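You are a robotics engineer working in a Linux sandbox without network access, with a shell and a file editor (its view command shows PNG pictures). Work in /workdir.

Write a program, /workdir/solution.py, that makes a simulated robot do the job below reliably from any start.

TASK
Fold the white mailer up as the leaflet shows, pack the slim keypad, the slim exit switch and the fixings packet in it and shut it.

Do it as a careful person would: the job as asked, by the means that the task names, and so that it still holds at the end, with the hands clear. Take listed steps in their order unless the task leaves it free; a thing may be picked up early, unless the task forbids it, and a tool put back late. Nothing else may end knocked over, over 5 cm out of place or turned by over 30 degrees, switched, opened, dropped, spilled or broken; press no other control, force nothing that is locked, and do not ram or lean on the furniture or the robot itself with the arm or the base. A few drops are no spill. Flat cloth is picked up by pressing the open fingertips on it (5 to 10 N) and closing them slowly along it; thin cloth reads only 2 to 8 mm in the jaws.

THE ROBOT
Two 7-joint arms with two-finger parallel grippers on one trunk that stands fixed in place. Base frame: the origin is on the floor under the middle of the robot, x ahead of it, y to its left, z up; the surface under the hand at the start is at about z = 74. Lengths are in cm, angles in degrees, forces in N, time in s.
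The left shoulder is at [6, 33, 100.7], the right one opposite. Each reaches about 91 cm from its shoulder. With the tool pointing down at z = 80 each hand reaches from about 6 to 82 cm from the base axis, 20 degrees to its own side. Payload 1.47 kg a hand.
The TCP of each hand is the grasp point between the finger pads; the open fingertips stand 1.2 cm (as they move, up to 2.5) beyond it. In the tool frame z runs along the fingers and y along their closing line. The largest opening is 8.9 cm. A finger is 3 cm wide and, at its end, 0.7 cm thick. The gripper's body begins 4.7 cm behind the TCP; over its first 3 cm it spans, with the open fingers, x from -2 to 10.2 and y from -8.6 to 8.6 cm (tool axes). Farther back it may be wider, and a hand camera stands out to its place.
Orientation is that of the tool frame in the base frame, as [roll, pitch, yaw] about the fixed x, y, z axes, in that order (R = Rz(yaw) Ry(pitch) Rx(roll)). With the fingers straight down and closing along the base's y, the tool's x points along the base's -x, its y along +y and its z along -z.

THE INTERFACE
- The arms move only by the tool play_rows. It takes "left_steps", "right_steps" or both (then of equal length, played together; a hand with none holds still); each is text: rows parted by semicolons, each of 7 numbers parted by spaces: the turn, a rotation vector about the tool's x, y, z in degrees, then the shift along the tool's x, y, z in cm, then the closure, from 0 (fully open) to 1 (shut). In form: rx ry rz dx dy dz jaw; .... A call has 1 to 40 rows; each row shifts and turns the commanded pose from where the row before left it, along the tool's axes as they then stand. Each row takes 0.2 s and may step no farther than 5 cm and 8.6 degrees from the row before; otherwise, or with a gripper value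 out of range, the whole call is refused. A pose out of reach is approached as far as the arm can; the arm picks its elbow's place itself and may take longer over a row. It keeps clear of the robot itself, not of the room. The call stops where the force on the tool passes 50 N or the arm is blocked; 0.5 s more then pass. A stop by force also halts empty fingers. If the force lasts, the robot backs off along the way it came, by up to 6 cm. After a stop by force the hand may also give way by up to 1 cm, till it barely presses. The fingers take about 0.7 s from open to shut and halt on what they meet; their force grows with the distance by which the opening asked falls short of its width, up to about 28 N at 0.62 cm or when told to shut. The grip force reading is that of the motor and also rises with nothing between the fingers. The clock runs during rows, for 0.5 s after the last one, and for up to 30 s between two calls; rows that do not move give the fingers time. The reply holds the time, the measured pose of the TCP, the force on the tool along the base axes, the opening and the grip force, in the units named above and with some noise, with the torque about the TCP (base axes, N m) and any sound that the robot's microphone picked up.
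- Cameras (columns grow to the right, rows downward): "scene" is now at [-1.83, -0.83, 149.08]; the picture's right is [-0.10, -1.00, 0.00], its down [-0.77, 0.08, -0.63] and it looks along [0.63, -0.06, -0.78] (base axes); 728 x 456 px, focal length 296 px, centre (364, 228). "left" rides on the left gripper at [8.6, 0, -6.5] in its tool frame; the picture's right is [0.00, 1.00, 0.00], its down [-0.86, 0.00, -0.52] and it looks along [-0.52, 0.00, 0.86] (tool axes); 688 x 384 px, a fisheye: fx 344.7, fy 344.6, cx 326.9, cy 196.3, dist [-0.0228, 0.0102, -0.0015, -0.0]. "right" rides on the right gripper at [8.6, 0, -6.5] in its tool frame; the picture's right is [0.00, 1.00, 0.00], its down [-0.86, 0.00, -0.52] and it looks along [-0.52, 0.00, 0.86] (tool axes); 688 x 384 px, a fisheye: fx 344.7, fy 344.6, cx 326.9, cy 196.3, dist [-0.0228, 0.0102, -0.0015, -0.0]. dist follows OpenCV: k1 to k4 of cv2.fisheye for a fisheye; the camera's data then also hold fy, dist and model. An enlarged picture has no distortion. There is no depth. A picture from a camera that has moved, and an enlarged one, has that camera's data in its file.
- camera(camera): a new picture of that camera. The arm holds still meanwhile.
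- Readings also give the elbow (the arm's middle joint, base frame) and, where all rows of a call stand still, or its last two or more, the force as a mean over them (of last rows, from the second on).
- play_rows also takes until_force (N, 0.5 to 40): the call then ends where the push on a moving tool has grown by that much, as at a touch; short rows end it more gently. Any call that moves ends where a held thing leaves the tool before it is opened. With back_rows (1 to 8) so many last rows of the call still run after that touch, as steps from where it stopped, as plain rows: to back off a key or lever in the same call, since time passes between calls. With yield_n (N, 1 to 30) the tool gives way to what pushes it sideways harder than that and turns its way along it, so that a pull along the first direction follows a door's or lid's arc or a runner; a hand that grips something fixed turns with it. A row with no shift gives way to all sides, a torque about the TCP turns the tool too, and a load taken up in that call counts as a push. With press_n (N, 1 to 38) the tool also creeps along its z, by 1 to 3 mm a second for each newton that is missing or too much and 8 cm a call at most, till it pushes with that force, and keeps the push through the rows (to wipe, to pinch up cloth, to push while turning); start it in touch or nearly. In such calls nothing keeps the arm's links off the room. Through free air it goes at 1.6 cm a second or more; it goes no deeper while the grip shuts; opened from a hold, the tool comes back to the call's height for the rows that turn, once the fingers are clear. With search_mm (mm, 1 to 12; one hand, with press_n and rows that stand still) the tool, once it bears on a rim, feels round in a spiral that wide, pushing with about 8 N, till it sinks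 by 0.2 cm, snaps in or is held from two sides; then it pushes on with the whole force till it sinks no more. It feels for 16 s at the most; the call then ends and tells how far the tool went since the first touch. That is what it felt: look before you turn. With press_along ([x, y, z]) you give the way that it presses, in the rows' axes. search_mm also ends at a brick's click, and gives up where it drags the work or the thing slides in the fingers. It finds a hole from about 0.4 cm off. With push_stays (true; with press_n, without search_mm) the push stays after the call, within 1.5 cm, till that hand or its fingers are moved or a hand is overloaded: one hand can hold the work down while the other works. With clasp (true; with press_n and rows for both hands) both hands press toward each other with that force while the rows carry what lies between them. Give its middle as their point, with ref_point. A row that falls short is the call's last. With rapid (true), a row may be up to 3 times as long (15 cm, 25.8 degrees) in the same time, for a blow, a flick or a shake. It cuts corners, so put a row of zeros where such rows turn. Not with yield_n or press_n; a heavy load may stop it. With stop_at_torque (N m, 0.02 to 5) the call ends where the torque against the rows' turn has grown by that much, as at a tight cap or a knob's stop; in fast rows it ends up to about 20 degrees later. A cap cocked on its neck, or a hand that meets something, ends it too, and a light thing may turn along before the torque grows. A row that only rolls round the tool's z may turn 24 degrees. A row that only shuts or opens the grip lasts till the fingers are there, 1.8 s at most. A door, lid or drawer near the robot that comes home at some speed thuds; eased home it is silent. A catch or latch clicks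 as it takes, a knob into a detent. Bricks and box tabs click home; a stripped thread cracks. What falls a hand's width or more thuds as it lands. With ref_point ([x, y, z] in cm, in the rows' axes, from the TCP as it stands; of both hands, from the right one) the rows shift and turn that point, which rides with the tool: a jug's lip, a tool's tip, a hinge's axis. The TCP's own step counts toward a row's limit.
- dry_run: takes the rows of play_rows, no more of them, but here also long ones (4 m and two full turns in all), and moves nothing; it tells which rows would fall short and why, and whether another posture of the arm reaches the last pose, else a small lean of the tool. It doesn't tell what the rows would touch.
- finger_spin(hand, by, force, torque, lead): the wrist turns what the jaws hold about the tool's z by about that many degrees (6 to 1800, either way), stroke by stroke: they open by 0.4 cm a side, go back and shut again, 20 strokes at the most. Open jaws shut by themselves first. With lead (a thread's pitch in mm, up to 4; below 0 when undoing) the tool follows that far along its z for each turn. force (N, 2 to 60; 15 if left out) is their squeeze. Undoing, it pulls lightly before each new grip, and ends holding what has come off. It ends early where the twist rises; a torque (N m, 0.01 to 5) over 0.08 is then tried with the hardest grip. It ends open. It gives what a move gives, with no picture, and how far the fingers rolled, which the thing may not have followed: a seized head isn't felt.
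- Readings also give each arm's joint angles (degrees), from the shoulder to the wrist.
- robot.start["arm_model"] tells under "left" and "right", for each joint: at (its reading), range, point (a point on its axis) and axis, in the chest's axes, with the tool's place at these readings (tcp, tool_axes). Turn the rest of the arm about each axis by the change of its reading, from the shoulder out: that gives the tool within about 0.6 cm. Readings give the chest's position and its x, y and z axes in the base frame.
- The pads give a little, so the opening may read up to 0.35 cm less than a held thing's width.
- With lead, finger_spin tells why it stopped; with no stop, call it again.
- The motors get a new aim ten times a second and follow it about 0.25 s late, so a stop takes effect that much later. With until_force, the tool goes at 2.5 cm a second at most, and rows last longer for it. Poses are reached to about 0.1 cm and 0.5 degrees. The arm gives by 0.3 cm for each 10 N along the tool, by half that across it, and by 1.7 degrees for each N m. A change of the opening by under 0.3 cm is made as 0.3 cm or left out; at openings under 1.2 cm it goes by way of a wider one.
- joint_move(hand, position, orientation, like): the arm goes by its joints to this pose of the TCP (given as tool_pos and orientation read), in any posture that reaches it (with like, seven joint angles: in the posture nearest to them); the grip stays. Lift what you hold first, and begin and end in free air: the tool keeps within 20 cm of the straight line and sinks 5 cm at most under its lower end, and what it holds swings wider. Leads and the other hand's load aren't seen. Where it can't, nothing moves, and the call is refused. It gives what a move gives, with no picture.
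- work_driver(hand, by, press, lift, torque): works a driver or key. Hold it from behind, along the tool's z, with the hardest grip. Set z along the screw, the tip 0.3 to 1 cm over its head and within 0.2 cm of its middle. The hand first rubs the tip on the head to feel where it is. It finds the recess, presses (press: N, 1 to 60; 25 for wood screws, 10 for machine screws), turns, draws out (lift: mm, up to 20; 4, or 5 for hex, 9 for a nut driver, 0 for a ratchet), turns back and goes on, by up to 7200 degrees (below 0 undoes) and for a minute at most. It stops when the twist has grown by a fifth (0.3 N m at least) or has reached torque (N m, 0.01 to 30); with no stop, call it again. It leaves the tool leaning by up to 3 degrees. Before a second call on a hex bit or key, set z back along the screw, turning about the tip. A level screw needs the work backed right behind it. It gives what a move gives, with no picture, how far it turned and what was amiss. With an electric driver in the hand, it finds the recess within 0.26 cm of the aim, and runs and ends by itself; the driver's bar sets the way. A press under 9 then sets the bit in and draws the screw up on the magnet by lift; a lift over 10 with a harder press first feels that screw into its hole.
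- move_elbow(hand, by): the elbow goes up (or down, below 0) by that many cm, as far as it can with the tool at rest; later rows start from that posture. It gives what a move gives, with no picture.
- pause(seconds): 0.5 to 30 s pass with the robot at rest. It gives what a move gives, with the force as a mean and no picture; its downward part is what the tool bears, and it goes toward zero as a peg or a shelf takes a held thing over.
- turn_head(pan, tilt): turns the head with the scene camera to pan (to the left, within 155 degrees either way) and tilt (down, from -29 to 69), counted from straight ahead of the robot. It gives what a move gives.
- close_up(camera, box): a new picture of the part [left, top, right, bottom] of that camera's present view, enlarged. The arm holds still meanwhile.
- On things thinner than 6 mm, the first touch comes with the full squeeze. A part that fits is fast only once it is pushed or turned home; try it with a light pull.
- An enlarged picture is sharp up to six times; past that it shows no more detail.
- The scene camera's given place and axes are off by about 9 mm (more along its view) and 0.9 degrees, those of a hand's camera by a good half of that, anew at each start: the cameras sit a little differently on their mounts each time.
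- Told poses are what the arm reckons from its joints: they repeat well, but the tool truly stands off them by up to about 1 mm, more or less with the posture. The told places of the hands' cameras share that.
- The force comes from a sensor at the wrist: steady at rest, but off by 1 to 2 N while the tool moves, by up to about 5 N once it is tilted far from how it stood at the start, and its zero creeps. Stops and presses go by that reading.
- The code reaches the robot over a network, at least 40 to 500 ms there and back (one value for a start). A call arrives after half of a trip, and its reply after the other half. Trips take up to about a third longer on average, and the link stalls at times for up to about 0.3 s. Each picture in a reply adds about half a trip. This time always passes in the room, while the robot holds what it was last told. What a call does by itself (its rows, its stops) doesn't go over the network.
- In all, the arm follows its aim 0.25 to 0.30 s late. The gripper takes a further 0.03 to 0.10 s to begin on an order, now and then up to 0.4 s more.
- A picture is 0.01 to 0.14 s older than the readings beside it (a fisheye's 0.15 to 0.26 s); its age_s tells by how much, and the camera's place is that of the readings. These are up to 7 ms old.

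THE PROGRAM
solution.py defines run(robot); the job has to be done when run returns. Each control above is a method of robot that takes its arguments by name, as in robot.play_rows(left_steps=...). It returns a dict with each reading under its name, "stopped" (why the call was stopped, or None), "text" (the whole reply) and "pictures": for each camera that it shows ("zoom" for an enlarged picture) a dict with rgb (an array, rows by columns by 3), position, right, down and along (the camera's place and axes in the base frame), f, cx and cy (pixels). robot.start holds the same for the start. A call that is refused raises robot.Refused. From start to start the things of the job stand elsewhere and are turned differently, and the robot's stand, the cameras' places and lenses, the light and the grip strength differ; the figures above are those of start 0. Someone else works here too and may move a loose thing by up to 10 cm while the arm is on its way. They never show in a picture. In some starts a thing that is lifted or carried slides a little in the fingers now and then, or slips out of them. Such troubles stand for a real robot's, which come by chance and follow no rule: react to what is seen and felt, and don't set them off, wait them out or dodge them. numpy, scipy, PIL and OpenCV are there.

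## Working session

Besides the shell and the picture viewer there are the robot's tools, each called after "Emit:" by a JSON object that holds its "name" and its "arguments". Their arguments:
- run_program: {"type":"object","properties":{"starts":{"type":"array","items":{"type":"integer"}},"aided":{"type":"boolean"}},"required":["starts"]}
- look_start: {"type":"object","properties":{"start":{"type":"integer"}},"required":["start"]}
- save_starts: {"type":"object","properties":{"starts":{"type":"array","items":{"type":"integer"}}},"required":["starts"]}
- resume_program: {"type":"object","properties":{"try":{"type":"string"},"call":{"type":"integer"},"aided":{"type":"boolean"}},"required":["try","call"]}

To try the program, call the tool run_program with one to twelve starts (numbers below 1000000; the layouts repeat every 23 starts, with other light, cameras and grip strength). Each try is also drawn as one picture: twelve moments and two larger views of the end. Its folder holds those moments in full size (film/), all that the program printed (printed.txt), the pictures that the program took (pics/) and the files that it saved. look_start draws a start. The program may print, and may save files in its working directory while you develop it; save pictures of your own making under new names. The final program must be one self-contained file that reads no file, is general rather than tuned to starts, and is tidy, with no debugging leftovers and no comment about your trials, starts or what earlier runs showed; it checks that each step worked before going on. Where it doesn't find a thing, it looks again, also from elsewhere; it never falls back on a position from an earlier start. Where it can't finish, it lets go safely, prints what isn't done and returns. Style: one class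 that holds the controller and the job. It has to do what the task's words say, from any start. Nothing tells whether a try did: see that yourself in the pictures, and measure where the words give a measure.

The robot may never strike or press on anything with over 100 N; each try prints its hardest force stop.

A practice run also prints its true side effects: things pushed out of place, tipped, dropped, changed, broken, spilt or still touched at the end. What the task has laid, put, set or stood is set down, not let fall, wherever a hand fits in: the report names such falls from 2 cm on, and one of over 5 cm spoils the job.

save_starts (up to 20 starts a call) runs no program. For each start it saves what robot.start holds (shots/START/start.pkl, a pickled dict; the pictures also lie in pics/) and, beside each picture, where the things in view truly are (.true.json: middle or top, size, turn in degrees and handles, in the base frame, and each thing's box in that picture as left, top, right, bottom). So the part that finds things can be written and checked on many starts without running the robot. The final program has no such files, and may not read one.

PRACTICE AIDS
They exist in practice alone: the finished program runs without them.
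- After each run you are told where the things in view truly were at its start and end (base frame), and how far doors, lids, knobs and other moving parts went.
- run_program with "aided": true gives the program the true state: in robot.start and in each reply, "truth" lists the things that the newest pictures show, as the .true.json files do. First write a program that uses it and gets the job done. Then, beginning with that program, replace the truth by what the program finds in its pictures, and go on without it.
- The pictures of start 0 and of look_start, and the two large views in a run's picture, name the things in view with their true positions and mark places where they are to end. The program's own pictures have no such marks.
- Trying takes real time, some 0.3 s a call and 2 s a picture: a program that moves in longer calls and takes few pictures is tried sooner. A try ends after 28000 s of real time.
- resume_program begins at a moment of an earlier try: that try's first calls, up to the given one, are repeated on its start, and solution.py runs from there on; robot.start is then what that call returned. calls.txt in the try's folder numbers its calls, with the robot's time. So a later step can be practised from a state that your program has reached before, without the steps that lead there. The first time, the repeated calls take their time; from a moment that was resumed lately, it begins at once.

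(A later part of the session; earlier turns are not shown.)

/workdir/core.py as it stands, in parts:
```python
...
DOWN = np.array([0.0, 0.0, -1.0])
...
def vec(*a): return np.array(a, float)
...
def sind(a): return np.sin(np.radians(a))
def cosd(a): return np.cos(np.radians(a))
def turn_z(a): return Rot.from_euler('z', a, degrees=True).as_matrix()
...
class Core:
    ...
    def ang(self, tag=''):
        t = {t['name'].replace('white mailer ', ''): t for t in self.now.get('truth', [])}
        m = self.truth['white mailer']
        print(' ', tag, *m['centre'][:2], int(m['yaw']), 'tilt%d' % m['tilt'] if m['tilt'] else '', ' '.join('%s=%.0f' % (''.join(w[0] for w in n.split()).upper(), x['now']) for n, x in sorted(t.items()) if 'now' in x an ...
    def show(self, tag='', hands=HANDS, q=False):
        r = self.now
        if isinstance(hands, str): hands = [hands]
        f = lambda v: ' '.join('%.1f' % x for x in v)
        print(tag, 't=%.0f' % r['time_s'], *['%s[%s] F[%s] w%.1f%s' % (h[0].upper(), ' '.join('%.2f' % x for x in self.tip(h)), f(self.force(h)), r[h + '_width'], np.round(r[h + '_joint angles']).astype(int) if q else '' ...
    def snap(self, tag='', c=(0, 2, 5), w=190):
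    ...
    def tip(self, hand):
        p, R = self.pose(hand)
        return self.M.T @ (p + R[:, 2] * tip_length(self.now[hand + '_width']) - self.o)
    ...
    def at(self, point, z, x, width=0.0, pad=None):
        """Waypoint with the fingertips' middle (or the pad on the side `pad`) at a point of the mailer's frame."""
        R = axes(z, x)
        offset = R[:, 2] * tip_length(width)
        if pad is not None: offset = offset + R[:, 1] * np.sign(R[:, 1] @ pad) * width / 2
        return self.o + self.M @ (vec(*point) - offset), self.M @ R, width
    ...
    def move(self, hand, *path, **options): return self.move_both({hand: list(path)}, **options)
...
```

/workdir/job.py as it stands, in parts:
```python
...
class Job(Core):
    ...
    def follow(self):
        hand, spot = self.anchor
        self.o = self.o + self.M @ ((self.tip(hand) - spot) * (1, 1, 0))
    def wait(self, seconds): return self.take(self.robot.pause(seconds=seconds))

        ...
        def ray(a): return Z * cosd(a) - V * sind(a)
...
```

```bash
cd /workdir; ls; cat core.py; echo ------; cat job.py; echo ------; cat solution.py
```

```text
__pycache__
core.py
job.py
kin.py
lib.py
pics
runs
sheet.py
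shots
solution.py
start0
summ.py
vis.py
import re
import numpy as np
from scipy.spatial.transform import Rotation as Rot

HANDS = ('left', 'right')
DOWN = np.array([0.0, 0.0, -1.0])
FULL = 8.88

def vec(*a): return np.array(a, float)
def unit(v): return np.asarray(v, float) / np.linalg.norm(v)
def sind(a): return np.sin(np.radians(a))
def cosd(a): return np.cos(np.radians(a))
def turn_z(a): return Rot.from_euler('z', a, degrees=True).as_matrix()
def wrap(a): return (a + 180) % 360 - 180
def tip_length(width): return np.sqrt(5.5 ** 2 - (width / 2 - 0.9) ** 2) - 3.004
def axes(z, x):
    z = unit(z); x = unit(np.asarray(x, float) - z * np.dot(x, z))
    return np.c_[x, np.cross(z, x), z]

class Core:
    def __init__(self, robot):
        self.robot = robot
        self.truth = {}
        self.sounds = []
        self.take(robot.start)
        self.width = {h: (self.now[h + '_width'] if self.now[h + '_width'] > 0.3 else 0.0) for h in HANDS}
        self.table = 74.0
        self.sync()

    # ---- development aids
    def sync(self):
        m = self.truth['white mailer']
        self.M = turn_z(m['yaw']); self.o = vec(*m['centre'][:2], self.table)
    def ang(self, tag=''):
        t = {t['name'].replace('white mailer ', ''): t for t in self.now.get('truth', [])}
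        m = self.truth['white mailer']
        print(' ', tag, *m['centre'][:2], int(m['yaw']), 'tilt%d' % m['tilt'] if m['tilt'] else '', ' '.join('%s=%.0f' % (''.join(w[0] for w in n.split()).upper(), x['now']) for n, x in sorted(t.items()) if 'now' in x and abs(x['now']) > 2 and abs(x['now'] - 90) > 2.5))
    def show(self, tag='', hands=HANDS, q=False):
        r = self.now
        if isinstance(hands, str): hands = [hands]
        f = lambda v: ' '.join('%.1f' % x for x in v)
        print(tag, 't=%.0f' % r['time_s'], *['%s[%s] F[%s] w%.1f%s' % (h[0].upper(), ' '.join('%.2f' % x for x in self.tip(h)), f(self.force(h)), r[h + '_width'], np.round(r[h + '_joint angles']).astype(int) if q else '') for h in hands])
    def snap(self, tag='', c=(0, 2, 5), w=190):
        from vis import project
        if not hasattr(self, 'sc'): self.sc = self.robot.camera(camera='scene')['pictures']['scene']
        q = project(self.sc, self.o + self.M @ vec(*c))
        r = self.robot.close_up(camera='scene', box=[int(q[0] - w / 2), int(q[1] - w * .31), int(q[0] + w / 2), int(q[1] + w * .31)])
        self.take(r)
        if 'truth' in r: self.now = dict(self.now, truth=r['truth'])
        self.ang(tag)

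    # ---- readings
    def take(self, reply):
        if 'left_tool_pos' in reply: self.now = reply
        for t in reply.get('truth') or []: self.truth[t['name'].replace('white mailer ', '')] = t
        known = ('stops so', 'stopped', 'time_s', 'left_', 'right_', 'chest', 'head', 'left joints', 'right joints', 'truth')
        if 'left_tool_pos' in reply and reply is not self.robot.start:
            for l in reply['text'].split('\n'):
                if l and not l.startswith(known): print('   TEXT', l[:200])
            if reply['stopped'] and 'as much as was asked' not in reply['stopped'] and 'held thing' not in reply['stopped']: print('   STOP', reply['stopped'][:120])
        return reply
    def pose(self, hand):
        return vec(*self.now[hand + '_tool_pos']), Rot.from_euler('xyz', self.now[hand + '_orientation'], degrees=True).as_matrix()
    def tip(self, hand):
        p, R = self.pose(hand)
        return self.M.T @ (p + R[:, 2] * tip_length(self.now[hand + '_width']) - self.o)
    def force(self, hand): return self.M.T @ vec(*self.now[hand + '_contact_force'])

    # ---- motion
    def at(self, point, z, x, width=0.0, pad=None):
        """Waypoint with the fingertips' middle (or the pad on the side `pad`) at a point of the mailer's frame."""
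        R = axes(z, x)
        offset = R[:, 2] * tip_length(width)
        if pad is not None: offset = offset + R[:, 1] * np.sign(R[:, 1] @ pad) * width / 2
        return self.o + self.M @ (vec(*point) - offset), self.M @ R, width
    @staticmethod
    def split(hand, R):
        axis = np.cross(DOWN, R[:, 2])
        lean = axis / max(np.linalg.norm(axis), 1e-9) * np.arccos(np.clip(-R[2, 2], -1, 1))
        x = Rot.from_rotvec(-lean).apply(R[:, 0])
        middle = 45 if hand == 'right' else -45
        return np.r_[lean, np.radians(middle + wrap(np.degrees(np.arctan2(x[1], x[0])) - middle))]
    @staticmethod
    def join(a):
        return Rot.from_rotvec(a[:3]).as_matrix() @ axes(DOWN, (np.cos(a[3]), np.sin(a[3]), 0))
    def subdivide(self, paths, step, turn):
        last = {h: (*self.pose(h), self.width[h]) for h in paths}
        poses = {h: [] for h in paths}
        for i in range(max(len(p) for p in paths.values())):
            goal = {h: p[min(i, len(p) - 1)] for h, p in paths.items()}
            ends = {h: (self.split(h, last[h][1]), self.split(h, goal[h][1])) for h in paths}
            n = max(max(np.linalg.norm(goal[h][0] - last[h][0]) / step,
                        np.degrees(np.linalg.norm((b - a)[:3]) + abs(b - a)[3]) / turn) for h, (a, b) in ends.items())
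            n = max(1, int(np.ceil(n - 1e-6)))
            for h, (a, b) in ends.items():
                for t in np.arange(1, n + 1) / n:
                    poses[h].append((last[h][0] + t * (goal[h][0] - last[h][0]), self.join(a + t * (b - a)), last[h][2] + t * (goal[h][2] - last[h][2])))
            last = goal
        return poses
    def move_both(self, paths, step=4.0, turn=8.0, **options):
        while True:
            poses = self.subdivide(paths, step, turn)
            steps = {}
            for h in poses:
                p, R = self.pose(h)
                rows = []
                for q, S, width in poses[h][:40]:
                    row = [*Rot.from_matrix(R.T @ S).as_rotvec(degrees=True), *R.T @ (q - p), np.clip(1 - width / FULL, 0, 1)]
                    rows.append(' '.join('%.4f' % v for v in row))
                    p, R = q, S
                steps[h + '_steps'] = ';'.join(rows)
            reply = self.take(self.robot.play_rows(**steps, **options))
            stop = reply['stopped'] or ''
            row = re.search(r'row (\d+)', stop)
            done = min(int(row.group(1)), len(rows)) if row else len(rows)
            for h in poses: self.width[h] = poses[h][done - 1][2]
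            paths = {h: p[done:] for h, p in poses.items()}
            if not paths[h] or (stop and 'held thing' not in stop) or 'out of reach' in reply['text']:
                return reply
    def move(self, hand, *path, **options): return self.move_both({hand: list(path)}, **options)
    def here(self, hand, shift=(0, 0, 0), width=None):
        p, R = self.pose(hand)
        return p + self.M @ vec(*shift), R, self.width[hand] if width is None else width
    def shift(self, hand, by, **options): return self.move(hand, self.here(hand, by), **options)
    def along(self, hand, direction): return [float(v) for v in self.pose(hand)[1].T @ self.M @ unit(direction)]
    def touch(self, hand, by=(0, 0, -2), force=3.0, step=0.25):
        return bool(self.shift(hand, by, step=step, until_force=force)['stopped'])
    def press(self, hand, force, direction=DOWN, rows=3, **options):
        return self.move(hand, *[self.here(hand)] * rows, press_n=force, press_along=self.along(hand, direction), **options)
    def transfer(self, hand, goal, height):
        self.transfer_both({hand: goal}, height)
    def transfer_both(self, goals, height):
        """Up to a height over the table, across and down; the last of the way gently."""
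        low = {h: [self.here(h, (0, 0, 2.0))] for h in goals if self.tip(h)[2] < 1.5 or np.linalg.norm(self.force(h)) > 6}
        if low: self.move_both(low, step=1.5)
        paths = {}
        for h, (q, S, width) in goals.items():
            p, R = self.pose(h)
            z = self.table + height + 2.4
            over = max(z, q[2])
            paths[h] = [(vec(p[0], p[1], max(z, p[2])), R, self.width[h]), (vec(q[0], q[1], over), S, width)]
            paths[h] += [(vec(q[0], q[1], min(over, q[2] + rise)), S, width) for rise in (3.0, 1.4, 0.5, 0.0)]
        return self.move_both(paths)
    def rest(self, *hands, height=8):
        self.transfer_both({h: self.upright((44, 34 if h == 'left' else -40, 16), 180, FULL) for h in hands}, height)
    def upright(self, point, heading, width):
        return vec(point[0], point[1], self.table + point[2] + tip_length(width)), axes(DOWN, (cosd(heading), sind(heading), 0)), width
    def ready(self):
        self.move_both({h: [(vec(42, 36 * s, 100), axes(DOWN, (-1, 0, 0)), FULL)] for h, s in zip(HANDS, (1, -1))})
        for h, s in zip(HANDS, (1, -1)):
            self.take(self.robot.joint_move(hand=h, position=[46, 30 * s, 100], orientation=[180, 0, 180], like=[-50, 30, 70, 120, -30, 70, -140]))
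------
from core import *
np.set_printoptions(suppress=True, precision=2)
U, V, Z = np.eye(3)
ITEMS = {'slim keypad': (4.4, 9.6, 1.7), 'slim exit switch': (4.2, 8.6, 1.6), 'fixings packet': (4.6, 7.0, 1.6)}
def lean(direction, angle):
    """Tool axis that points down, with the fingertips leading in `direction`."""
    return DOWN * cosd(angle) + unit(direction) * sind(angle)

class Job(Core):
    def item(self, name):
        t = self.truth[name]
        return vec(*t['centre'][:2]), t['yaw']
    def pick(self, hand, name, headings):
        c, yaw = self.item(name)
        w = ITEMS[name][0]
        heading = min((yaw + 90, yaw - 90), key=lambda a: abs(wrap(a - headings)))
        p, R, _ = self.upright((*c, 0.35), heading, w)
        self.transfer(hand, (p, R, w + 2.6), 8)
        self.move(hand, *[(p, R, w - 0.25)] * 4)
        self.show('grip ' + name, hand); print(self.now[hand + '_grasp_force'])
    def place(self, hand, name, c, heading):
        w = ITEMS[name][0]
        p, R, _ = self.upright((*c, 0.9), heading, w)
        self.transfer(hand, (p, R, self.width[hand]), 4)
        self.touch(hand, (0, 0, -1.2))
        self.move(hand, *[self.here(hand, width=w + 1.5)] * 3, self.here(hand, (0, 0, 6), w + 1.5))

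    def drag(self, points, centre, yaw, force=12):
        """points: hand -> (u, v)"""
        y0 = np.degrees(np.arctan2(self.M[1, 0], self.M[0, 0])); dy = wrap(yaw - y0)
        goals = {}
        for h, p in points.items():
            q = self.o + self.M @ vec(*p, 0)
            goals[h] = self.upright((q[0], q[1], 1.0), 180, FULL)
        self.transfer_both(goals, 5)
        for h in goals: self.touch(h)
        self.move_both({h: [self.here(h)] * 3 for h in goals}, press_n=force)
        self.show('pressed')
        paths = {}
        for h, p in points.items():
            p0, R0 = self.pose(h); loc = self.M.T @ (p0 - self.o); paths[h] = []
            for t in np.linspace(0, 1, 2 + int(abs(dy) / 8))[1:]:
                o = self.o + t * (vec(*centre, self.table) - self.o)
                paths[h].append((o + turn_z(y0 + t * dy) @ loc, R0, FULL))
        self.move_both(paths, step=0.8, press_n=force)
        self.show('dragged')
        self.move_both({h: [self.here(h, (0, 0, 4))] for h in goals})
        self.ang('drag'); self.sync()

    def hold(self, hand, point, z, x, width=FULL, force=25, height=5):
        self.transfer(hand, self.at((*point, 1.0), z, x, width), height)
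        self.touch(hand)
        self.anchor = hand, self.tip(hand)
        self.press(hand, force, push_stays=True)
        self.follow()
    def follow(self):
        hand, spot = self.anchor
        self.o = self.o + self.M @ ((self.tip(hand) - spot) * (1, 1, 0))
    def wait(self, seconds): return self.take(self.robot.pause(seconds=seconds))

    def swing(self, hand, out, length, a, b, force):
        p, R, w = self.here(hand)
        arc = [(p + self.M @ (out * (cosd(c) - cosd(a)) + Z * (sind(c) - sind(a))) * length, R, w) for c in np.linspace(a, b, 4)[1:]]
        self.move(hand, *arc, step=0.3, press_n=force, press_along=self.along(hand, -out * cosd(a / 2 + b / 4) - Z * sind(a / 2 + b / 4)))
    def edge_lift(self, hand, hinge, out, length, x, force=11, height=5):
        """Raise the free edge of a flat panel on the inner pad of one open finger."""
        outside = self.at(vec(*hinge, 0.7) + out * (length + 0.8), lean(-out, 3), x, FULL, out)
        self.transfer(hand, outside, height)
        self.touch(hand, force=2.5)
        self.press(hand, force, -out, rows=9)
        self.show('edge', hand)
        self.swing(hand, out, length, 0, 20, force)
        self.swing(hand, out, length, 20, 45, force)
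        self.move(hand, self.here(hand, out * 2.2 - Z * 1.2), outside, step=1.0)
        self.ang('rest')

    def raise_back(self):
        self.transfer('right', self.at((8, 24, 4), DOWN, U, FULL), 4)
        self.hold('left', (-2, 12.5), lean(U, 12), -U, force=32)
        self.edge_lift('right', (5.5, 24.23), V, 5.5, U, height=2)
        self.press('right', 7, -V, rows=8); self.show('again', 'right'); self.ang()
        self.swing('right', V, 5.5, 25, 45, 8)
        self.swing('right', V, 5.5, 45, 62, 8)
        self.move('right', self.at((5.5, 24.33, 3.6), DOWN, U, FULL, V), step=0.5)
        self.show('90', 'right'); self.ang()
        self.move('right', *[self.at((5.5, 24.33, 3.3), DOWN, U, w, V) for w in np.linspace(FULL, 0, 10)], *[self.at((5.5, 24.23, 3.3), DOWN, U)] * 2)
        self.show('pinch'); self.ang()
        self.hold('left', (-18.7, 0), lean(U, 10), -U, force=33, height=3)
        def carry(a): return self.at(vec(5.5, 6.15, 3.3) + (V * cosd(a) + Z * sind(a)) * (18.1 + 0.1 * sind(a)), DOWN, U)
        self.move('right', *[carry(a) for a in (*range(6, 137, 10), 143)], step=1.5)
        self.wait(20); self.show('carry', 'right'); self.ang()
        self.move('right', *[carry(a) for a in range(135, 84, -10)], step=1.5)
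        self.move('right', *[self.here('right', width=5)] * 3, self.here('right', (0, 0, 5), 5))
        self.snap('released', (0, 4, 8))

    def raise_front(self):
        def spot(a):
            tilt = 22 * np.clip((130 - a) / 60, 0, 1)
            z = lean(V, tilt)
            radial = -V * cosd(a) + Z * sind(a)
            if a < 90 - tilt: edge = radial * 6.05 + z * np.interp(a, (-12, 50), (3.0, 1.2))
            else: edge = radial * np.interp(a, (70, 130), (4.85, 4.5))
            edge = edge + vec(-6, -6.15, 0.1) - 0.1 * (V * sind(a) + Z * cosd(a))
            return self.at(edge - 1.5 * (V * cosd(tilt) + Z * sind(tilt)), z, -V)
        self.transfer('left', self.at((-18, -6, 10), DOWN, -V, 0), 8)
        self.move('right', self.at((24, 8, 26), DOWN, U, 7), self.at((24, -4, 14), DOWN, -V, 7))
        self.hold('right', (8.5, 2), DOWN, -V, 7, force=33, height=8)
        p, R, w = spot(-12)
        self.move('left', self.at((-8, -15, 8), lean(V, 15), -V), (p + self.M @ (Z * 5 - V * 1.5), R, w), (p - self.M @ V * 1.5, R, w))
        self.follow()
        self.move('left', *[spot(a) for a in (-12, -4, 4, 12, 20, *range(30, 131, 10), 139)], step=0.6, turn=3)
        self.wait(20); self.show('dwell', 'left'); self.ang()
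        self.move('left', *[spot(a) for a in range(130, 54, -15)], step=0.8, turn=4)
        self.shift('left', (0, -1.5, 6))
        self.snap('front', (0, 4, 8))

    def fold_ear(self, hand, side, end):
        """end: +1 for the back wall's ear, -1 for the front wall's."""
        self.follow()
        def spot(a, height=1.6, gap=0.0):
            radial = U * side * cosd(a) - V * end * sind(a)
            push = -U * side * sind(a) - V * end * cosd(a)
            if end > 0:
                outward, forward = np.interp(a, (0, 25, 60, 90, 140), (50, 48, 28, 16, 14)), np.interp(a, (0, 25, 60, 150), (-3, 0, 14, 18))
                radius = np.interp(a, (0, 60, 90, 135), (4.3, 3.6, 4.2, 5.3))
            else:
                outward, forward = np.interp(a, (0, 60, 100, 150), (0, 14, 16, 14)), np.interp(a, (0, 60, 130), (12, 5, -9))
                radius = np.interp(a, (60, 90, 135), (3.6, 4.2, 5.3))
            z = unit(DOWN - U * side * np.tan(np.radians(outward)) + V * np.tan(np.radians(forward)))
            R = axes(z, -V)
            reach = 1.5 * abs(R[:, 0] @ push) + 0.55 * abs(R[:, 1] @ push) + 0.1 + gap
            return self.at(vec(10 * side, 6.3 * end, height) + radial * radius - push * reach, z, -V)
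        p, R, w = spot(0, gap=1.8)
        if end > 0: self.move(hand, self.at((20 * side, -3, 10), lean(-U * side, 30), -V), (p + self.M @ vec(5 * side, -3, 3), R, w), (p + self.M @ vec(5 * side, 0, 2), R, w), (p, R, w))
        else: self.transfer(hand, (p, R, w), 8)
        self.move(hand, *[spot(a) for a in (*range(0, 121, 15), 133, 145)], step=0.7, turn=4)
        self.wait(8)
        self.shift(hand, (0, -2.8 * end, 0), step=0.5); self.ang('off')
        self.shift(hand, (side, 0, 8))

    def raise_side(self, hand, side):
        self.follow()
        out = U * side
        hinge = out * 16.77
        outside = self.at(hinge + Z * 0.7 + out * 7.1, lean(-out, 3), -V, FULL, out)
        self.transfer(hand, outside, 8)
        self.touch(hand, force=2.5)
        self.press(hand, 7, -out, rows=10)
        self.show('edge', hand)
        self.swing(hand, out, 6.3, 0, 20, 8)
        self.swing(hand, out, 6.3, 20, 46, 8)
        self.ang('lifted')
        self.wait(3)
        self.move(hand, self.here(hand, out * 2.2 - Z * 1.2), step=1.0)
        self.ang('rest')
        def scoop(u, height): return self.at(out * u + Z * height, lean(-out, 50), -V, FULL, out)
        self.move(hand, self.at(out * 24.3 + Z * 3, lean(-out, 5), -V, FULL, out), scoop(24.3, 2), scoop(24, 0.72), step=1.5)
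        self.move(hand, scoop(20.5, 0.72), step=0.6)
        self.show('under', hand); self.ang()
        for w in ((10, 20, 30), (45, 60), (75, 92)):
            self.move(hand, *[scoop(10.4 + (10.1 - a / 100) * cosd(a), 0.3 + (10.1 - a / 100) * sind(a)) for a in w], step=0.8)
            self.show('scoop %d' % w[-1], hand); self.ang()
        self.wait(5)
        self.move(hand, scoop(18, 7), scoop(25, 6), step=1.5)
        self.snap('up', (0, 4, 8))

    def roll_side(self, hand, side):
        self.follow()
        out = U * side
        def lead(u, height, tilt, width): return self.at(out * u + Z * height, lean(-out, tilt), -V, width, -out)
        self.move(hand, lead(24, 6.5, 45, 2.8), step=2)
        self.move(hand, lead(17, 6.5, 45, 2.8), step=2)
        self.move(hand, lead(13, 7.4, 45, 2.8), lead(11.2, 7.7, 45, 2.8), step=1)
        self.show('up', hand); self.ang()
        def roll(b):
            r, tilt = np.interp(b, (0, 100, 122), (1.55, 2.55, 4.7)), np.interp(b, (70, 122), (45, 0))
            return lead(10.32 - r * sind(b), 6.3 + r * cosd(b), tilt, max(2.8, (0.3 + r * sind(b)) / cosd(tilt)))
        for w in ((10, 25, 45), (60, 75), (90, 100), (110, 122)):
            self.move(hand, *[roll(b) for b in w], step=0.3, turn=4)
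            self.show('roll %d' % w[-1], hand); self.ang()
        def pinch(width, height): return self.at(out * 10.48 + Z * height, DOWN, -V, width, out)
        self.move(hand, pinch(4.2, 0.7), step=0.4)
        self.move(hand, *[pinch(w, 0.7) for w in np.linspace(4.2, 1.3, 11)], *[pinch(1.3, 0.7)] * 2)
        self.show('pinch %.1f' % self.now[hand + '_grasp_force'], hand); self.ang()
        for w in (0.85, 0.3):
            self.move(hand, *[self.at(out * 10 + Z * 0.6, DOWN, -V, w)] * 6)
            self.show('w %.1f' % self.now[hand + '_grasp_force'], hand); self.ang()
        for w in (1.1, 1.5):
            self.move(hand, *[self.at(out * 10 + Z * 0.6, DOWN, -V, w)] * 6)
            self.show('w %.1f' % self.now[hand + '_grasp_force'], hand); self.ang()
        self.move(hand, *[self.at(out * 10 + Z * 1.0, DOWN, -V, 4)] * 3, self.at(out * 10 + Z * 9, DOWN, -V, 4))
        self.ang('rolled')

    def clamp_ears(self, hand, side):
        self.follow()
        self.move(hand, self.here(hand, (0, 0, 2.0)), step=1.5)
        p = lambda z, w: self.at((10 * side, 0, z), DOWN, -V, w)
        self.move(hand, p(1.6, 4), p(1.6, 2), *[p(1.6, 0)] * 4)
        self.show('clamp', hand); self.ang()
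        self.touch(hand, (0, 0, -2), force=8)
        self.anchor = hand, self.tip(hand)
        self.press(hand, 25, rows=10, push_stays=True)
        self.show('clamp', hand); self.ang()

    def seat(self, hand, side):
        self.move(hand, self.at((10 * side, 0, 9), DOWN, -V), self.at((10 * side, 0, 7.2), DOWN, -V))
        self.touch(hand, force=4)
        self.show('top', hand); self.ang()
        for f in (12, 25):
            r = self.press(hand, f, rows=6)
            self.show('seat', hand); self.ang()
        self.shift(hand, (0, 0, 2)); self.ang()
    def hold_wall(self, hand, side, v=0):
        p = lambda z, w: self.at((10 * side, v, z), DOWN, -V, w)
        self.move(hand, p(8.5, 4), p(3, 4), p(0.9, 4), step=2)
        self.move(hand, p(0.9, 2), *[p(0.9, 0.3)] * 3)
        self.touch(hand)
        self.anchor = hand, self.tip(hand)
        self.press(hand, 28, push_stays=True)
        self.show('held', hand)

    def hold_rim(self, hand, side):
        z = lean(-U * side, 15)
        p = lambda u, h: self.at((u * side, -0.5, h), z, U * side, 8)
        self.move(hand, p(18, 12), p(12, 8.5), p(11.1, 7.0), step=2)
        self.touch(hand)
        self.anchor = hand, self.tip(hand)
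        self.press(hand, 25, push_stays=True)
        self.show('rim', hand)
    def fold_wing(self, hand, side):
        self.follow()
        out = U * side
        z = lean(-out, 55); R = axes(z, -V)
        def spot(a, gap=0.0):
            radial, push = out * cosd(a) - V * sind(a), -out * sind(a) - V * cosd(a)
            reach = 1.5 * abs(R[:, 0] @ push) + 0.55 * abs(R[:, 1] @ push) + 0.1 + gap
            return self.at(out * 9.22 + vec(0, 6.25, 11.2) + radial * np.interp(a, (0, 60, 90, 140), (4.2, 3.3, 3.9, 5.2)) - push * reach, z, -V)
        self.move(hand, self.at(out * 20 + vec(0, 2, 14), lean(-out, 30), -V), self.at(out * 19 + vec(0, 9.5, 12), z, -V), spot(0, 1.6))
        for w in ((0, 15, 30, 45), (60, 75, 90), (105, 120, 135), (150,)):
            self.move(hand, *[spot(a) for a in w], step=0.7)
            self.show('wing %d' % w[-1], hand); self.ang()
        self.wait(6)
        self.move(hand, *[spot(a) for a in range(135, 59, -15)], self.at(out * 18 + vec(0, 0, 14), lean(-out, 30), -V), step=1.2)
        self.ang('rest')
    def close_lid(self, hand, u):
        self.follow()
        hinge = vec(u, 6.15, 6.2)
        def ray(a): return Z * cosd(a) - V * sind(a)
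        def edge(lid, flap, tilt, gap=0.0):
            z = lean(-V, tilt)
            return self.at(hinge + 12 * ray(lid) + 5.47 * ray(lid + flap) - z * gap, z, -V)
        def face(lid, flap, r): return self.at(hinge + 12 * ray(lid) + r * ray(lid + flap) - 0.1 * ray(lid + flap + 90) - 1.5 * V, DOWN, -V)
        self.move(hand, self.at((u + 8, 2, 28), DOWN, -V), edge(0, -5, 30, 3), edge(0, -5, 30, 0.8))
        for w in (((0, 0, 30), (2, 10, 30), (4, 20, 28)), ((6, 35, 22), (8, 50, 12), (10, 65, 0))):
            self.move(hand, *[edge(*a) for a in w], step=0.4, turn=3)
            self.show('edge', hand); self.ang()
        for w in (((10, 80, 4.2), (12, 95, 4.0), (16, 105, 3.8)), ((25, 107, 3.7), (35, 108, 3.6), (45, 108, 3.5)), ((53, 108, 3.4), (60, 108, 3.3)), ((66, 107, 3.2), (72, 104, 3.0))):
            self.move(hand, *[face(*a) for a in w], step=0.5)
            self.show('face', hand); self.ang()
------
import sys; sys.path.insert(0,'/workdir')
from job import *
def run(robot):
    j=Job(robot)
    j.M=turn_z(-92.7)
    j.snap('',(0,4,8))
    j.move('right',j.at((10,-2,12),DOWN,-V,4))
    j.hold_wall('right',1,-2)
    j.fold_wing('left',-1)
    j.hold_rim('left',-1)
    j.move('right',*[j.here('right',(0,0,0.5),4)]*3,j.at((10,-2,9),DOWN,-V,4),j.at((18,-2,12),DOWN,-V,0))
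    j.fold_wing('right',1)
    j.snap('wings',(0,4,8))
    j.close_lid('right',2)
    j.snap('in',(0,4,8))
    j.shift('right',(0,-2,0),step=0.5); j.ang('off')
    j.shift('right',(6,-2,10)); j.snap('in',(0,4,8))
```

Emit:
{"name": "resume_program", "arguments": {"try": "033_start0", "call": 166, "aided": true}}

```text
start 0: the program ran to its end; ended at 587 s after 38 calls; force stops 1, the hardest at 59 N; side effects: mb box left roll is still touched; picture: runs/034_start0/film.png
truly, at the start (base frame, cm): white mailer middle [54.0, -1.3, 74.1], turned -93.0 degrees; slim keypad middle [58.5, 37.0, 74.8], turned 156.0 degrees; white mailer inside top [54.4, -1.4, 74.3], turned -93.0 degrees; slim exit switch middle [47.3, -33.1, 74.8], turned -26.0 degrees; fixings packet middle [67.3, -23.6, 74.8], turned -59.0 degrees; white mailer right inner wall middle [52.8, -21.4, 74.1], turned to 0.0 degrees (shut 90.0, open 0.0); white mailer right wall top middle [53.0, -18.1, 74.1], turned to 0.0 degrees (shut 90.0, open 0.0); white mailer right outer wall middle [53.2, -14.7, 74.1], turned to 0.0 degrees (shut 90.0, open 0.0); white mailer right front ear middle [44.2, -13.5, 74.1], turned to -0.0 degrees (shut 90.0, open 0.0); white mailer right back ear middle [62.3, -14.6, 74.1], turned to 0.0 degrees (shut 90.0, open 0.0); white mailer front wall middle [44.8, -0.8, 74.1], turned to 0.0 degrees (shut 90.0, open 0.0); white mailer right lid wing middle [71.6, -13.9, 74.1], turned to 0.0 degrees (shut 90.0, open 0.0); white mailer left front ear middle [45.7, 11.9, 74.1], turned to -0.0 degrees (shut 90.0, open 0.0); white mailer back wall middle [63.2, -1.9, 74.1], turned to -0.0 degrees (shut 90.0, open 0.0); white mailer left outer wall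 middle [54.8, 12.0, 74.1], turned to 0.0 degrees (shut 90.0, open 0.0); white mailer left wall top middle [55.0, 15.4, 74.1], turned to 0.0 degrees (shut 90.0, open 0.0)
truly, at the end (base frame, cm): white mailer middle [52.1, -7.9, 74.1], turned -100.0 degrees; slim keypad middle [58.5, 37.0, 74.8], turned 156.0 degrees; white mailer inside top [52.5, -8.0, 74.3], turned -100.0 degrees; slim exit switch middle [50.1, -46.0, 74.8], turned 90.0 degrees; fixings packet middle [67.4, -23.9, 74.8], turned -60.0 degrees; white mailer left front ear middle [50.4, 2.5, 77.1], turned to 89.5 degrees (shut 90.0, open 0.0); white mailer left wall top middle [53.8, 1.9, 80.3], turned to 90.3 degrees (shut 90.0, open 0.0); white mailer left lid wing middle [53.7, 1.2, 82.7], turned to 88.6 degrees (shut 90.0, open 0.0); white mailer left outer wall middle [53.9, 2.3, 77.2], turned to 89.6 degrees (shut 90.0, open 0.0); white mailer left inner wall middle [53.8, 1.6, 77.2], turned to 89.0 degrees (shut 90.0, open 0.0); white mailer left back ear middle [57.1, 1.4, 77.0], turned to 89.6 degrees (shut 90.0, open 0.0); white mailer front wall middle [46.0, -6.9, 77.2], turned to 89.5 degrees (shut 90.0, open 0.0); white mailer tuck flap middle [47.5, -7.1, 90.2], turned to -1.3 degrees (shut 90.0, open 0.0); white mailer lid middle [53.7, -8.2, 84.3], turned to 46.3 degrees (shut 90.0, open 0.0); white mailer back wall middle [58.1, -9.0, 77.2], turned to 91.1 degrees (shut 90.0, open 0.0); white mailer right lid wing middle [50.5, -17.1, 82.7], turned to 87.9 degrees (shut 90.0, open 0.0)
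truly, parts that move: white mailer right inner wall turns from 90 (shut) to 0 (open) degrees: 0 at the start, 0 to 89.8 on the way, 89.6 at the end; white mailer right wall top turns from 90 (shut) to 0 (open) degrees: 0 at the start, 0 to 91.6 on the way, 89.7 at the end; white mailer right outer wall turns from 90 (shut) to 0 (open) degrees: 0 at the start, 0 to 90.1 on the way, 89.6 at the end; white mailer right front ear turns from 90 (shut) to 0 (open) degrees: -0 at the start, -0 to 89.7 on the way, 89.5 at the end; white mailer right back ear turns from 90 (shut) to 0 (open) degrees: 0 at the start, 0 to 89.7 on the way, 89.5 at the end; white mailer front wall turns from 90 (shut) to 0 (open) degrees: 0 at the start, 0 to 89.6 on the way, 89.5 at the end; white mailer right lid wing turns from 90 (shut) to 0 (open) degrees: 0 at the start, 0 to 150.6 on the way, 87.9 at the end; white mailer left front ear turns from 90 (shut) to 0 (open) degrees: -0 at the start, -0 to 110.3 on the way, 89.5 at the end
   46.4 -6.7 -93  
held t=498 R[9.85 -1.97 0.66] F[5.8 -5.5 22.2] w0.9
wing 45 t=504 L[-12.80 4.79 11.24] F[-3.3 2.6 -1.1] w0.0
   46.2 -6.5 -92  LLW=27
wing 90 t=506 L[-9.75 2.38 11.23] F[-5.0 2.6 -0.1] w0.0
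   46.2 -6.5 -92  
wing 135 t=508 L[-6.41 1.47 11.24] F[-2.2 -0.1 -0.4] w0.0
   46.3 -6.5 -92  LLW=140
wing 150 t=509 L[-5.41 2.26 11.16] F[-1.2 -0.1 -0.1] w0.0
   46.4 -6.5 -93  LLW=152
  rest 46.4 -6.5 -93  
rim t=533 L[-10.98 -0.38 6.17] F[-5.2 -6.0 24.6] w8.4
wing 45 t=543 R[12.79 4.73 11.18] F[3.1 0.9 0.0] w0.0
   46.4 -6.5 -93  RLW=29
wing 90 t=545 R[9.61 2.27 11.18] F[2.5 0.6 0.0] w0.0
   46.4 -6.5 -93  RLW=86
wing 135 t=547 R[6.61 1.63 11.17] F[2.6 -1.3 0.6] w0.0
   46.5 -6.5 -93  RLW=136
wing 150 t=548 R[5.45 2.32 11.18] F[1.4 -2.1 0.8] w0.0
   46.5 -6.5 -93  RLW=151
  rest 46.5 -6.5 -93  
  wings 46.5 -6.5 -93  
   TEXT right hand out of reach, approached as far as the arm can: row 9 (row 9: joint 1 at its end (1 is at the shoulder); short by 0.9 cm and 2.0 degrees)
edge t=567 R[2.01 3.15 23.55] F[0.9 1.2 8.4] w0.0
   46.5 -6.5 -93  L=12 TF=-14
edge t=571 R[1.99 -0.90 21.54] F[11.6 -0.6 44.7] w0.0
   46.5 -6.5 -93  BW=85 L=39 TF=-28
   STOP stopped in row 2 (right hand): the force on the tool passed its limit at 59 N (the readings are from after the stop); th
face t=572 R[1.98 -0.74 21.86] F[-0.1 0.7 7.3] w0.0
   46.6 -6.5 -93  L=34 TF=-28
face t=578 R[2.00 -5.66 11.19] F[-0.1 0.6 1.6] w0.0
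   52.1 -7.9 -100  L=68 TF=14
face t=580 R[2.04 -6.51 8.95] F[-0.4 1.0 1.5] w0.0
   52.1 -7.9 -100  L=76 TF=14
face t=582 R[1.96 -7.07 6.95] F[-0.5 0.7 1.4] w0.0
   52.1 -7.9 -100  L=83 TF=13
  in 52.1 -7.9 -100  L=83 TF=13
  off 52.1 -7.9 -100  L=46
  in 52.1 -7.9 -100  L=46
```

View /workdir/start0/pics/000_scene.png

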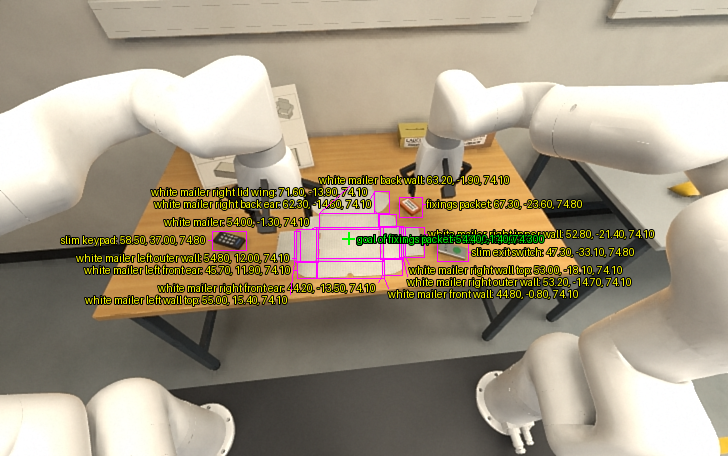

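View /workdir/runs/034_start0/film.png

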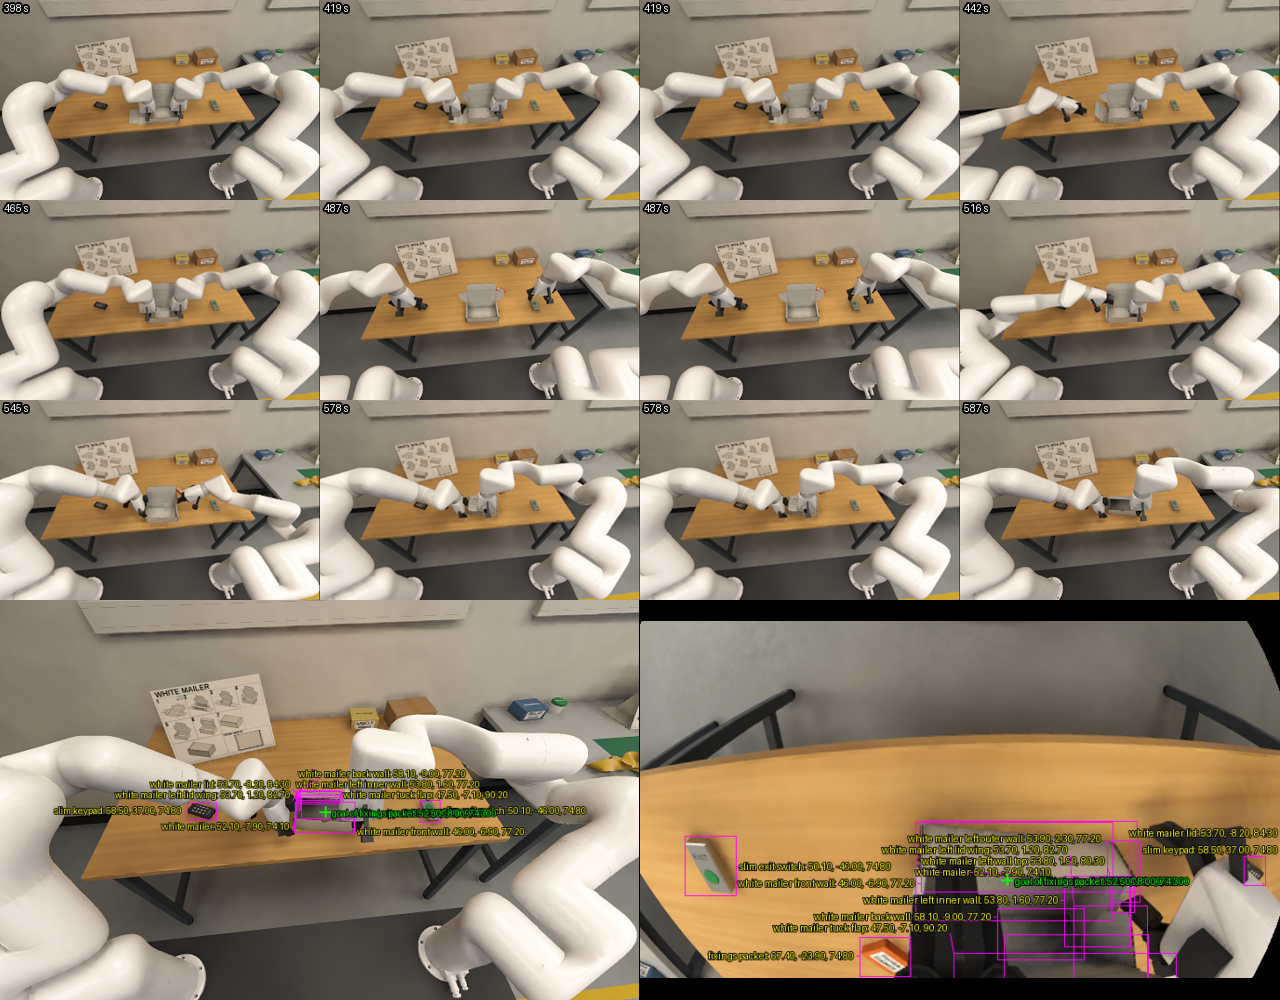

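```bash
cd /workdir; cat sheet.py; ls runs/034_start0 runs/034_start0/pics; tail -42 runs/034_start0/calls.txt | cut -c1-150
```

```text
import sys,glob
from PIL import Image, ImageDraw
def sheet(files,out,cols=2,scale=1.0):
    ims=[Image.open(f).convert('RGB') for f in files]
    ims=[im.resize((int(im.width*scale),int(im.height*scale)),Image.LANCZOS) for im in ims]
    w=max(i.width for i in ims);h=max(i.height for i in ims)
    rows=(len(ims)+cols-1)//cols
    W=Image.new('RGB',(w*cols,h*rows))
    for i,im in enumerate(ims):
        ImageDraw.Draw(im).text((4,4),'/'.join(files[i].split('/')[-3::2]),fill=(255,255,0))
        W.paste(im,((i%cols)*w,(i//cols)*h))
    W.save(out)
if __name__=='__main__':
    run=sys.argv[1]
    d=sorted(glob.glob(f'/workdir/runs/{run}*'))[-1] if run!='last' else sorted(glob.glob('/workdir/runs/*'),key=lambda p:int(p.split('/')[-1].split('_')[0]))[-1]
    fs=[f for f in sorted(glob.glob(d+'/pics/*.png')) if not f.split('/')[-1].startswith('000')]
    sl=sys.argv[2] if len(sys.argv)>2 else ':'
    fs=eval(f'fs[{sl}]')
    print([f.split('/')[-1] for f in fs])
    sheet(fs,'/workdir/pics/s.png',int(sys.argv[3]) if len(sys.argv)>3 else 2,float(sys.argv[4]) if len(sys.argv)>4 else 1.0)
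runs/034_start0:
calls.txt
film
film.png
pics
printed.txt
solution.py

runs/034_start0/pics:
212_scene.json
212_scene.png
213_zoom.json
213_zoom.png
240_zoom.json
240_zoom.png
249_zoom.json
249_zoom.png
252_zoom.json
252_zoom.png
163 480.1 s play_rows
164 481.1 s play_rows
165 483.2 s play_rows
166 487.0 s play_rows
167 487.3 s camera
168 487.7 s close_up
169 490.1 s play_rows
170 492.3 s play_rows
171 495.2 s play_rows
172 496.4 s play_rows
173 497.9 s play_rows
174 501.1 s play_rows
175 503.7 s play_rows
176 505.9 s play_rows
177 507.9 s play_rows
178 509.1 s play_rows
179 515.9 s pause
180 520.1 s play_rows
181 529.0 s play_rows
182 530.0 s play_rows
183 531.9 s play_rows
184 533.3 s play_rows
185 536.7 s play_rows
186 540.3 s play_rows
187 542.9 s play_rows
188 545.1 s play_rows
189 547.1 s play_rows
190 548.4 s play_rows
191 555.2 s pause
192 559.4 s play_rows
193 559.7 s close_up
194 562.5 s play_rows
195 566.8 s play_rows
196 571.4 s play_rows
197 572.5 s play_rows
198 578.1 s play_rows
199 580.1 s play_rows
200 582.2 s play_rows
201 582.4 s close_up
202 584.2 s play_rows
203 586.4 s play_rows
204 586.7 s close_up
```

```bash
cd /workdir; python3 - <<'E'
import re
s=open('job.py').read()
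i=s.index("    def close_lid")
s=s[:i]+'''    def fold_flap(self, hand, u):
        self.follow()
        hinge = vec(u, 6.15, 6.2)
        def grip(lid, flap, width=0.0, r=3.3):
            return self.at(hinge + 12 * ray(lid) + r * ray(lid + flap), -ray(lid + flap), U, width)
        self.move(hand, self.at((18, 2, 26), DOWN, U, 6), grip(0, 0, 6, 7.5), grip(0, 0, 6))
        self.move(hand, *[grip(0, 0, w) for w in (5, 4, 3, 2, 1, 0, 0, 0)])
        self.show('pinch', hand, q=True); self.ang()
        for w in (((-10, 10), (-20, 25), (-30, 45)), ((-40, 65), (-50, 85)), ((-55, 105), (-60, 120)), ((-60, 140),)):
            self.move(hand, *[grip(*a) for a in w], step=1.5, turn=5)
            self.show('flap', hand); self.ang()
        self.wait(15)
        self.move(hand, grip(-50, 120), grip(-40, 100), grip(-30, 84), step=1.5, turn=5)
        self.show('back', hand, q=True); self.ang()
        self.move(hand, *[grip(-30, 84, 3)] * 3, grip(-30, 84, 3, 9))
        self.ang('rest')
    def lower_lid(self, hand, u):
        self.follow()
        hinge = vec(u, 6.15, 6.2)
        def back(a, gap=0.0): return self.at(hinge + 10 * ray(a) + V * (1.7 + gap), DOWN, -V)
        p, R, w = back(-40, 2.5)
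        self.move(hand, self.at((u + 4, 4, 25), DOWN, -V), self.at((u, 17, 24), DOWN, -V), (p, R, w))
        for w in ((-35, -20, -5, 10), (25, 40, 55), (70, 80)):
            self.move(hand, *[back(a) for a in w], step=1.2)
            self.show('lid', hand); self.ang()
        self.wait(3)
        self.move(hand, *[back(a) for a in (65, 50, 35)], self.at((u, 2, 20), DOWN, -V), step=1.5)
        self.ang('rest')
'''
s=s.replace("class Job(Core):","def ray(a): return Z * cosd(a) - V * sind(a)\n\nclass Job(Core):")
open('job.py','w').write(s)
E
cat > solution.py <<'E'
import sys; sys.path.insert(0,'/workdir')
from job import *
def run(robot):
    j=Job(robot) if 'left_tool_pos' in robot.start else None
    j.M=turn_z(-92.6)
    j.snap('',(0,4,8))
    j.anchor='left',j.tip('left')
    j.show('',q=True)
    j.fold_flap('right',-2.5)
    j.snap('flap',(0,4,8))
    j.lower_lid('right',3)
    j.snap('lid',(0,4,8))
E
grep -n "" runs/034_start0/calls.txt | sed -n 192,194p
```

```text
192:192 559.4 s play_rows
193:193 559.7 s close_up
194:194 562.5 s play_rows
```

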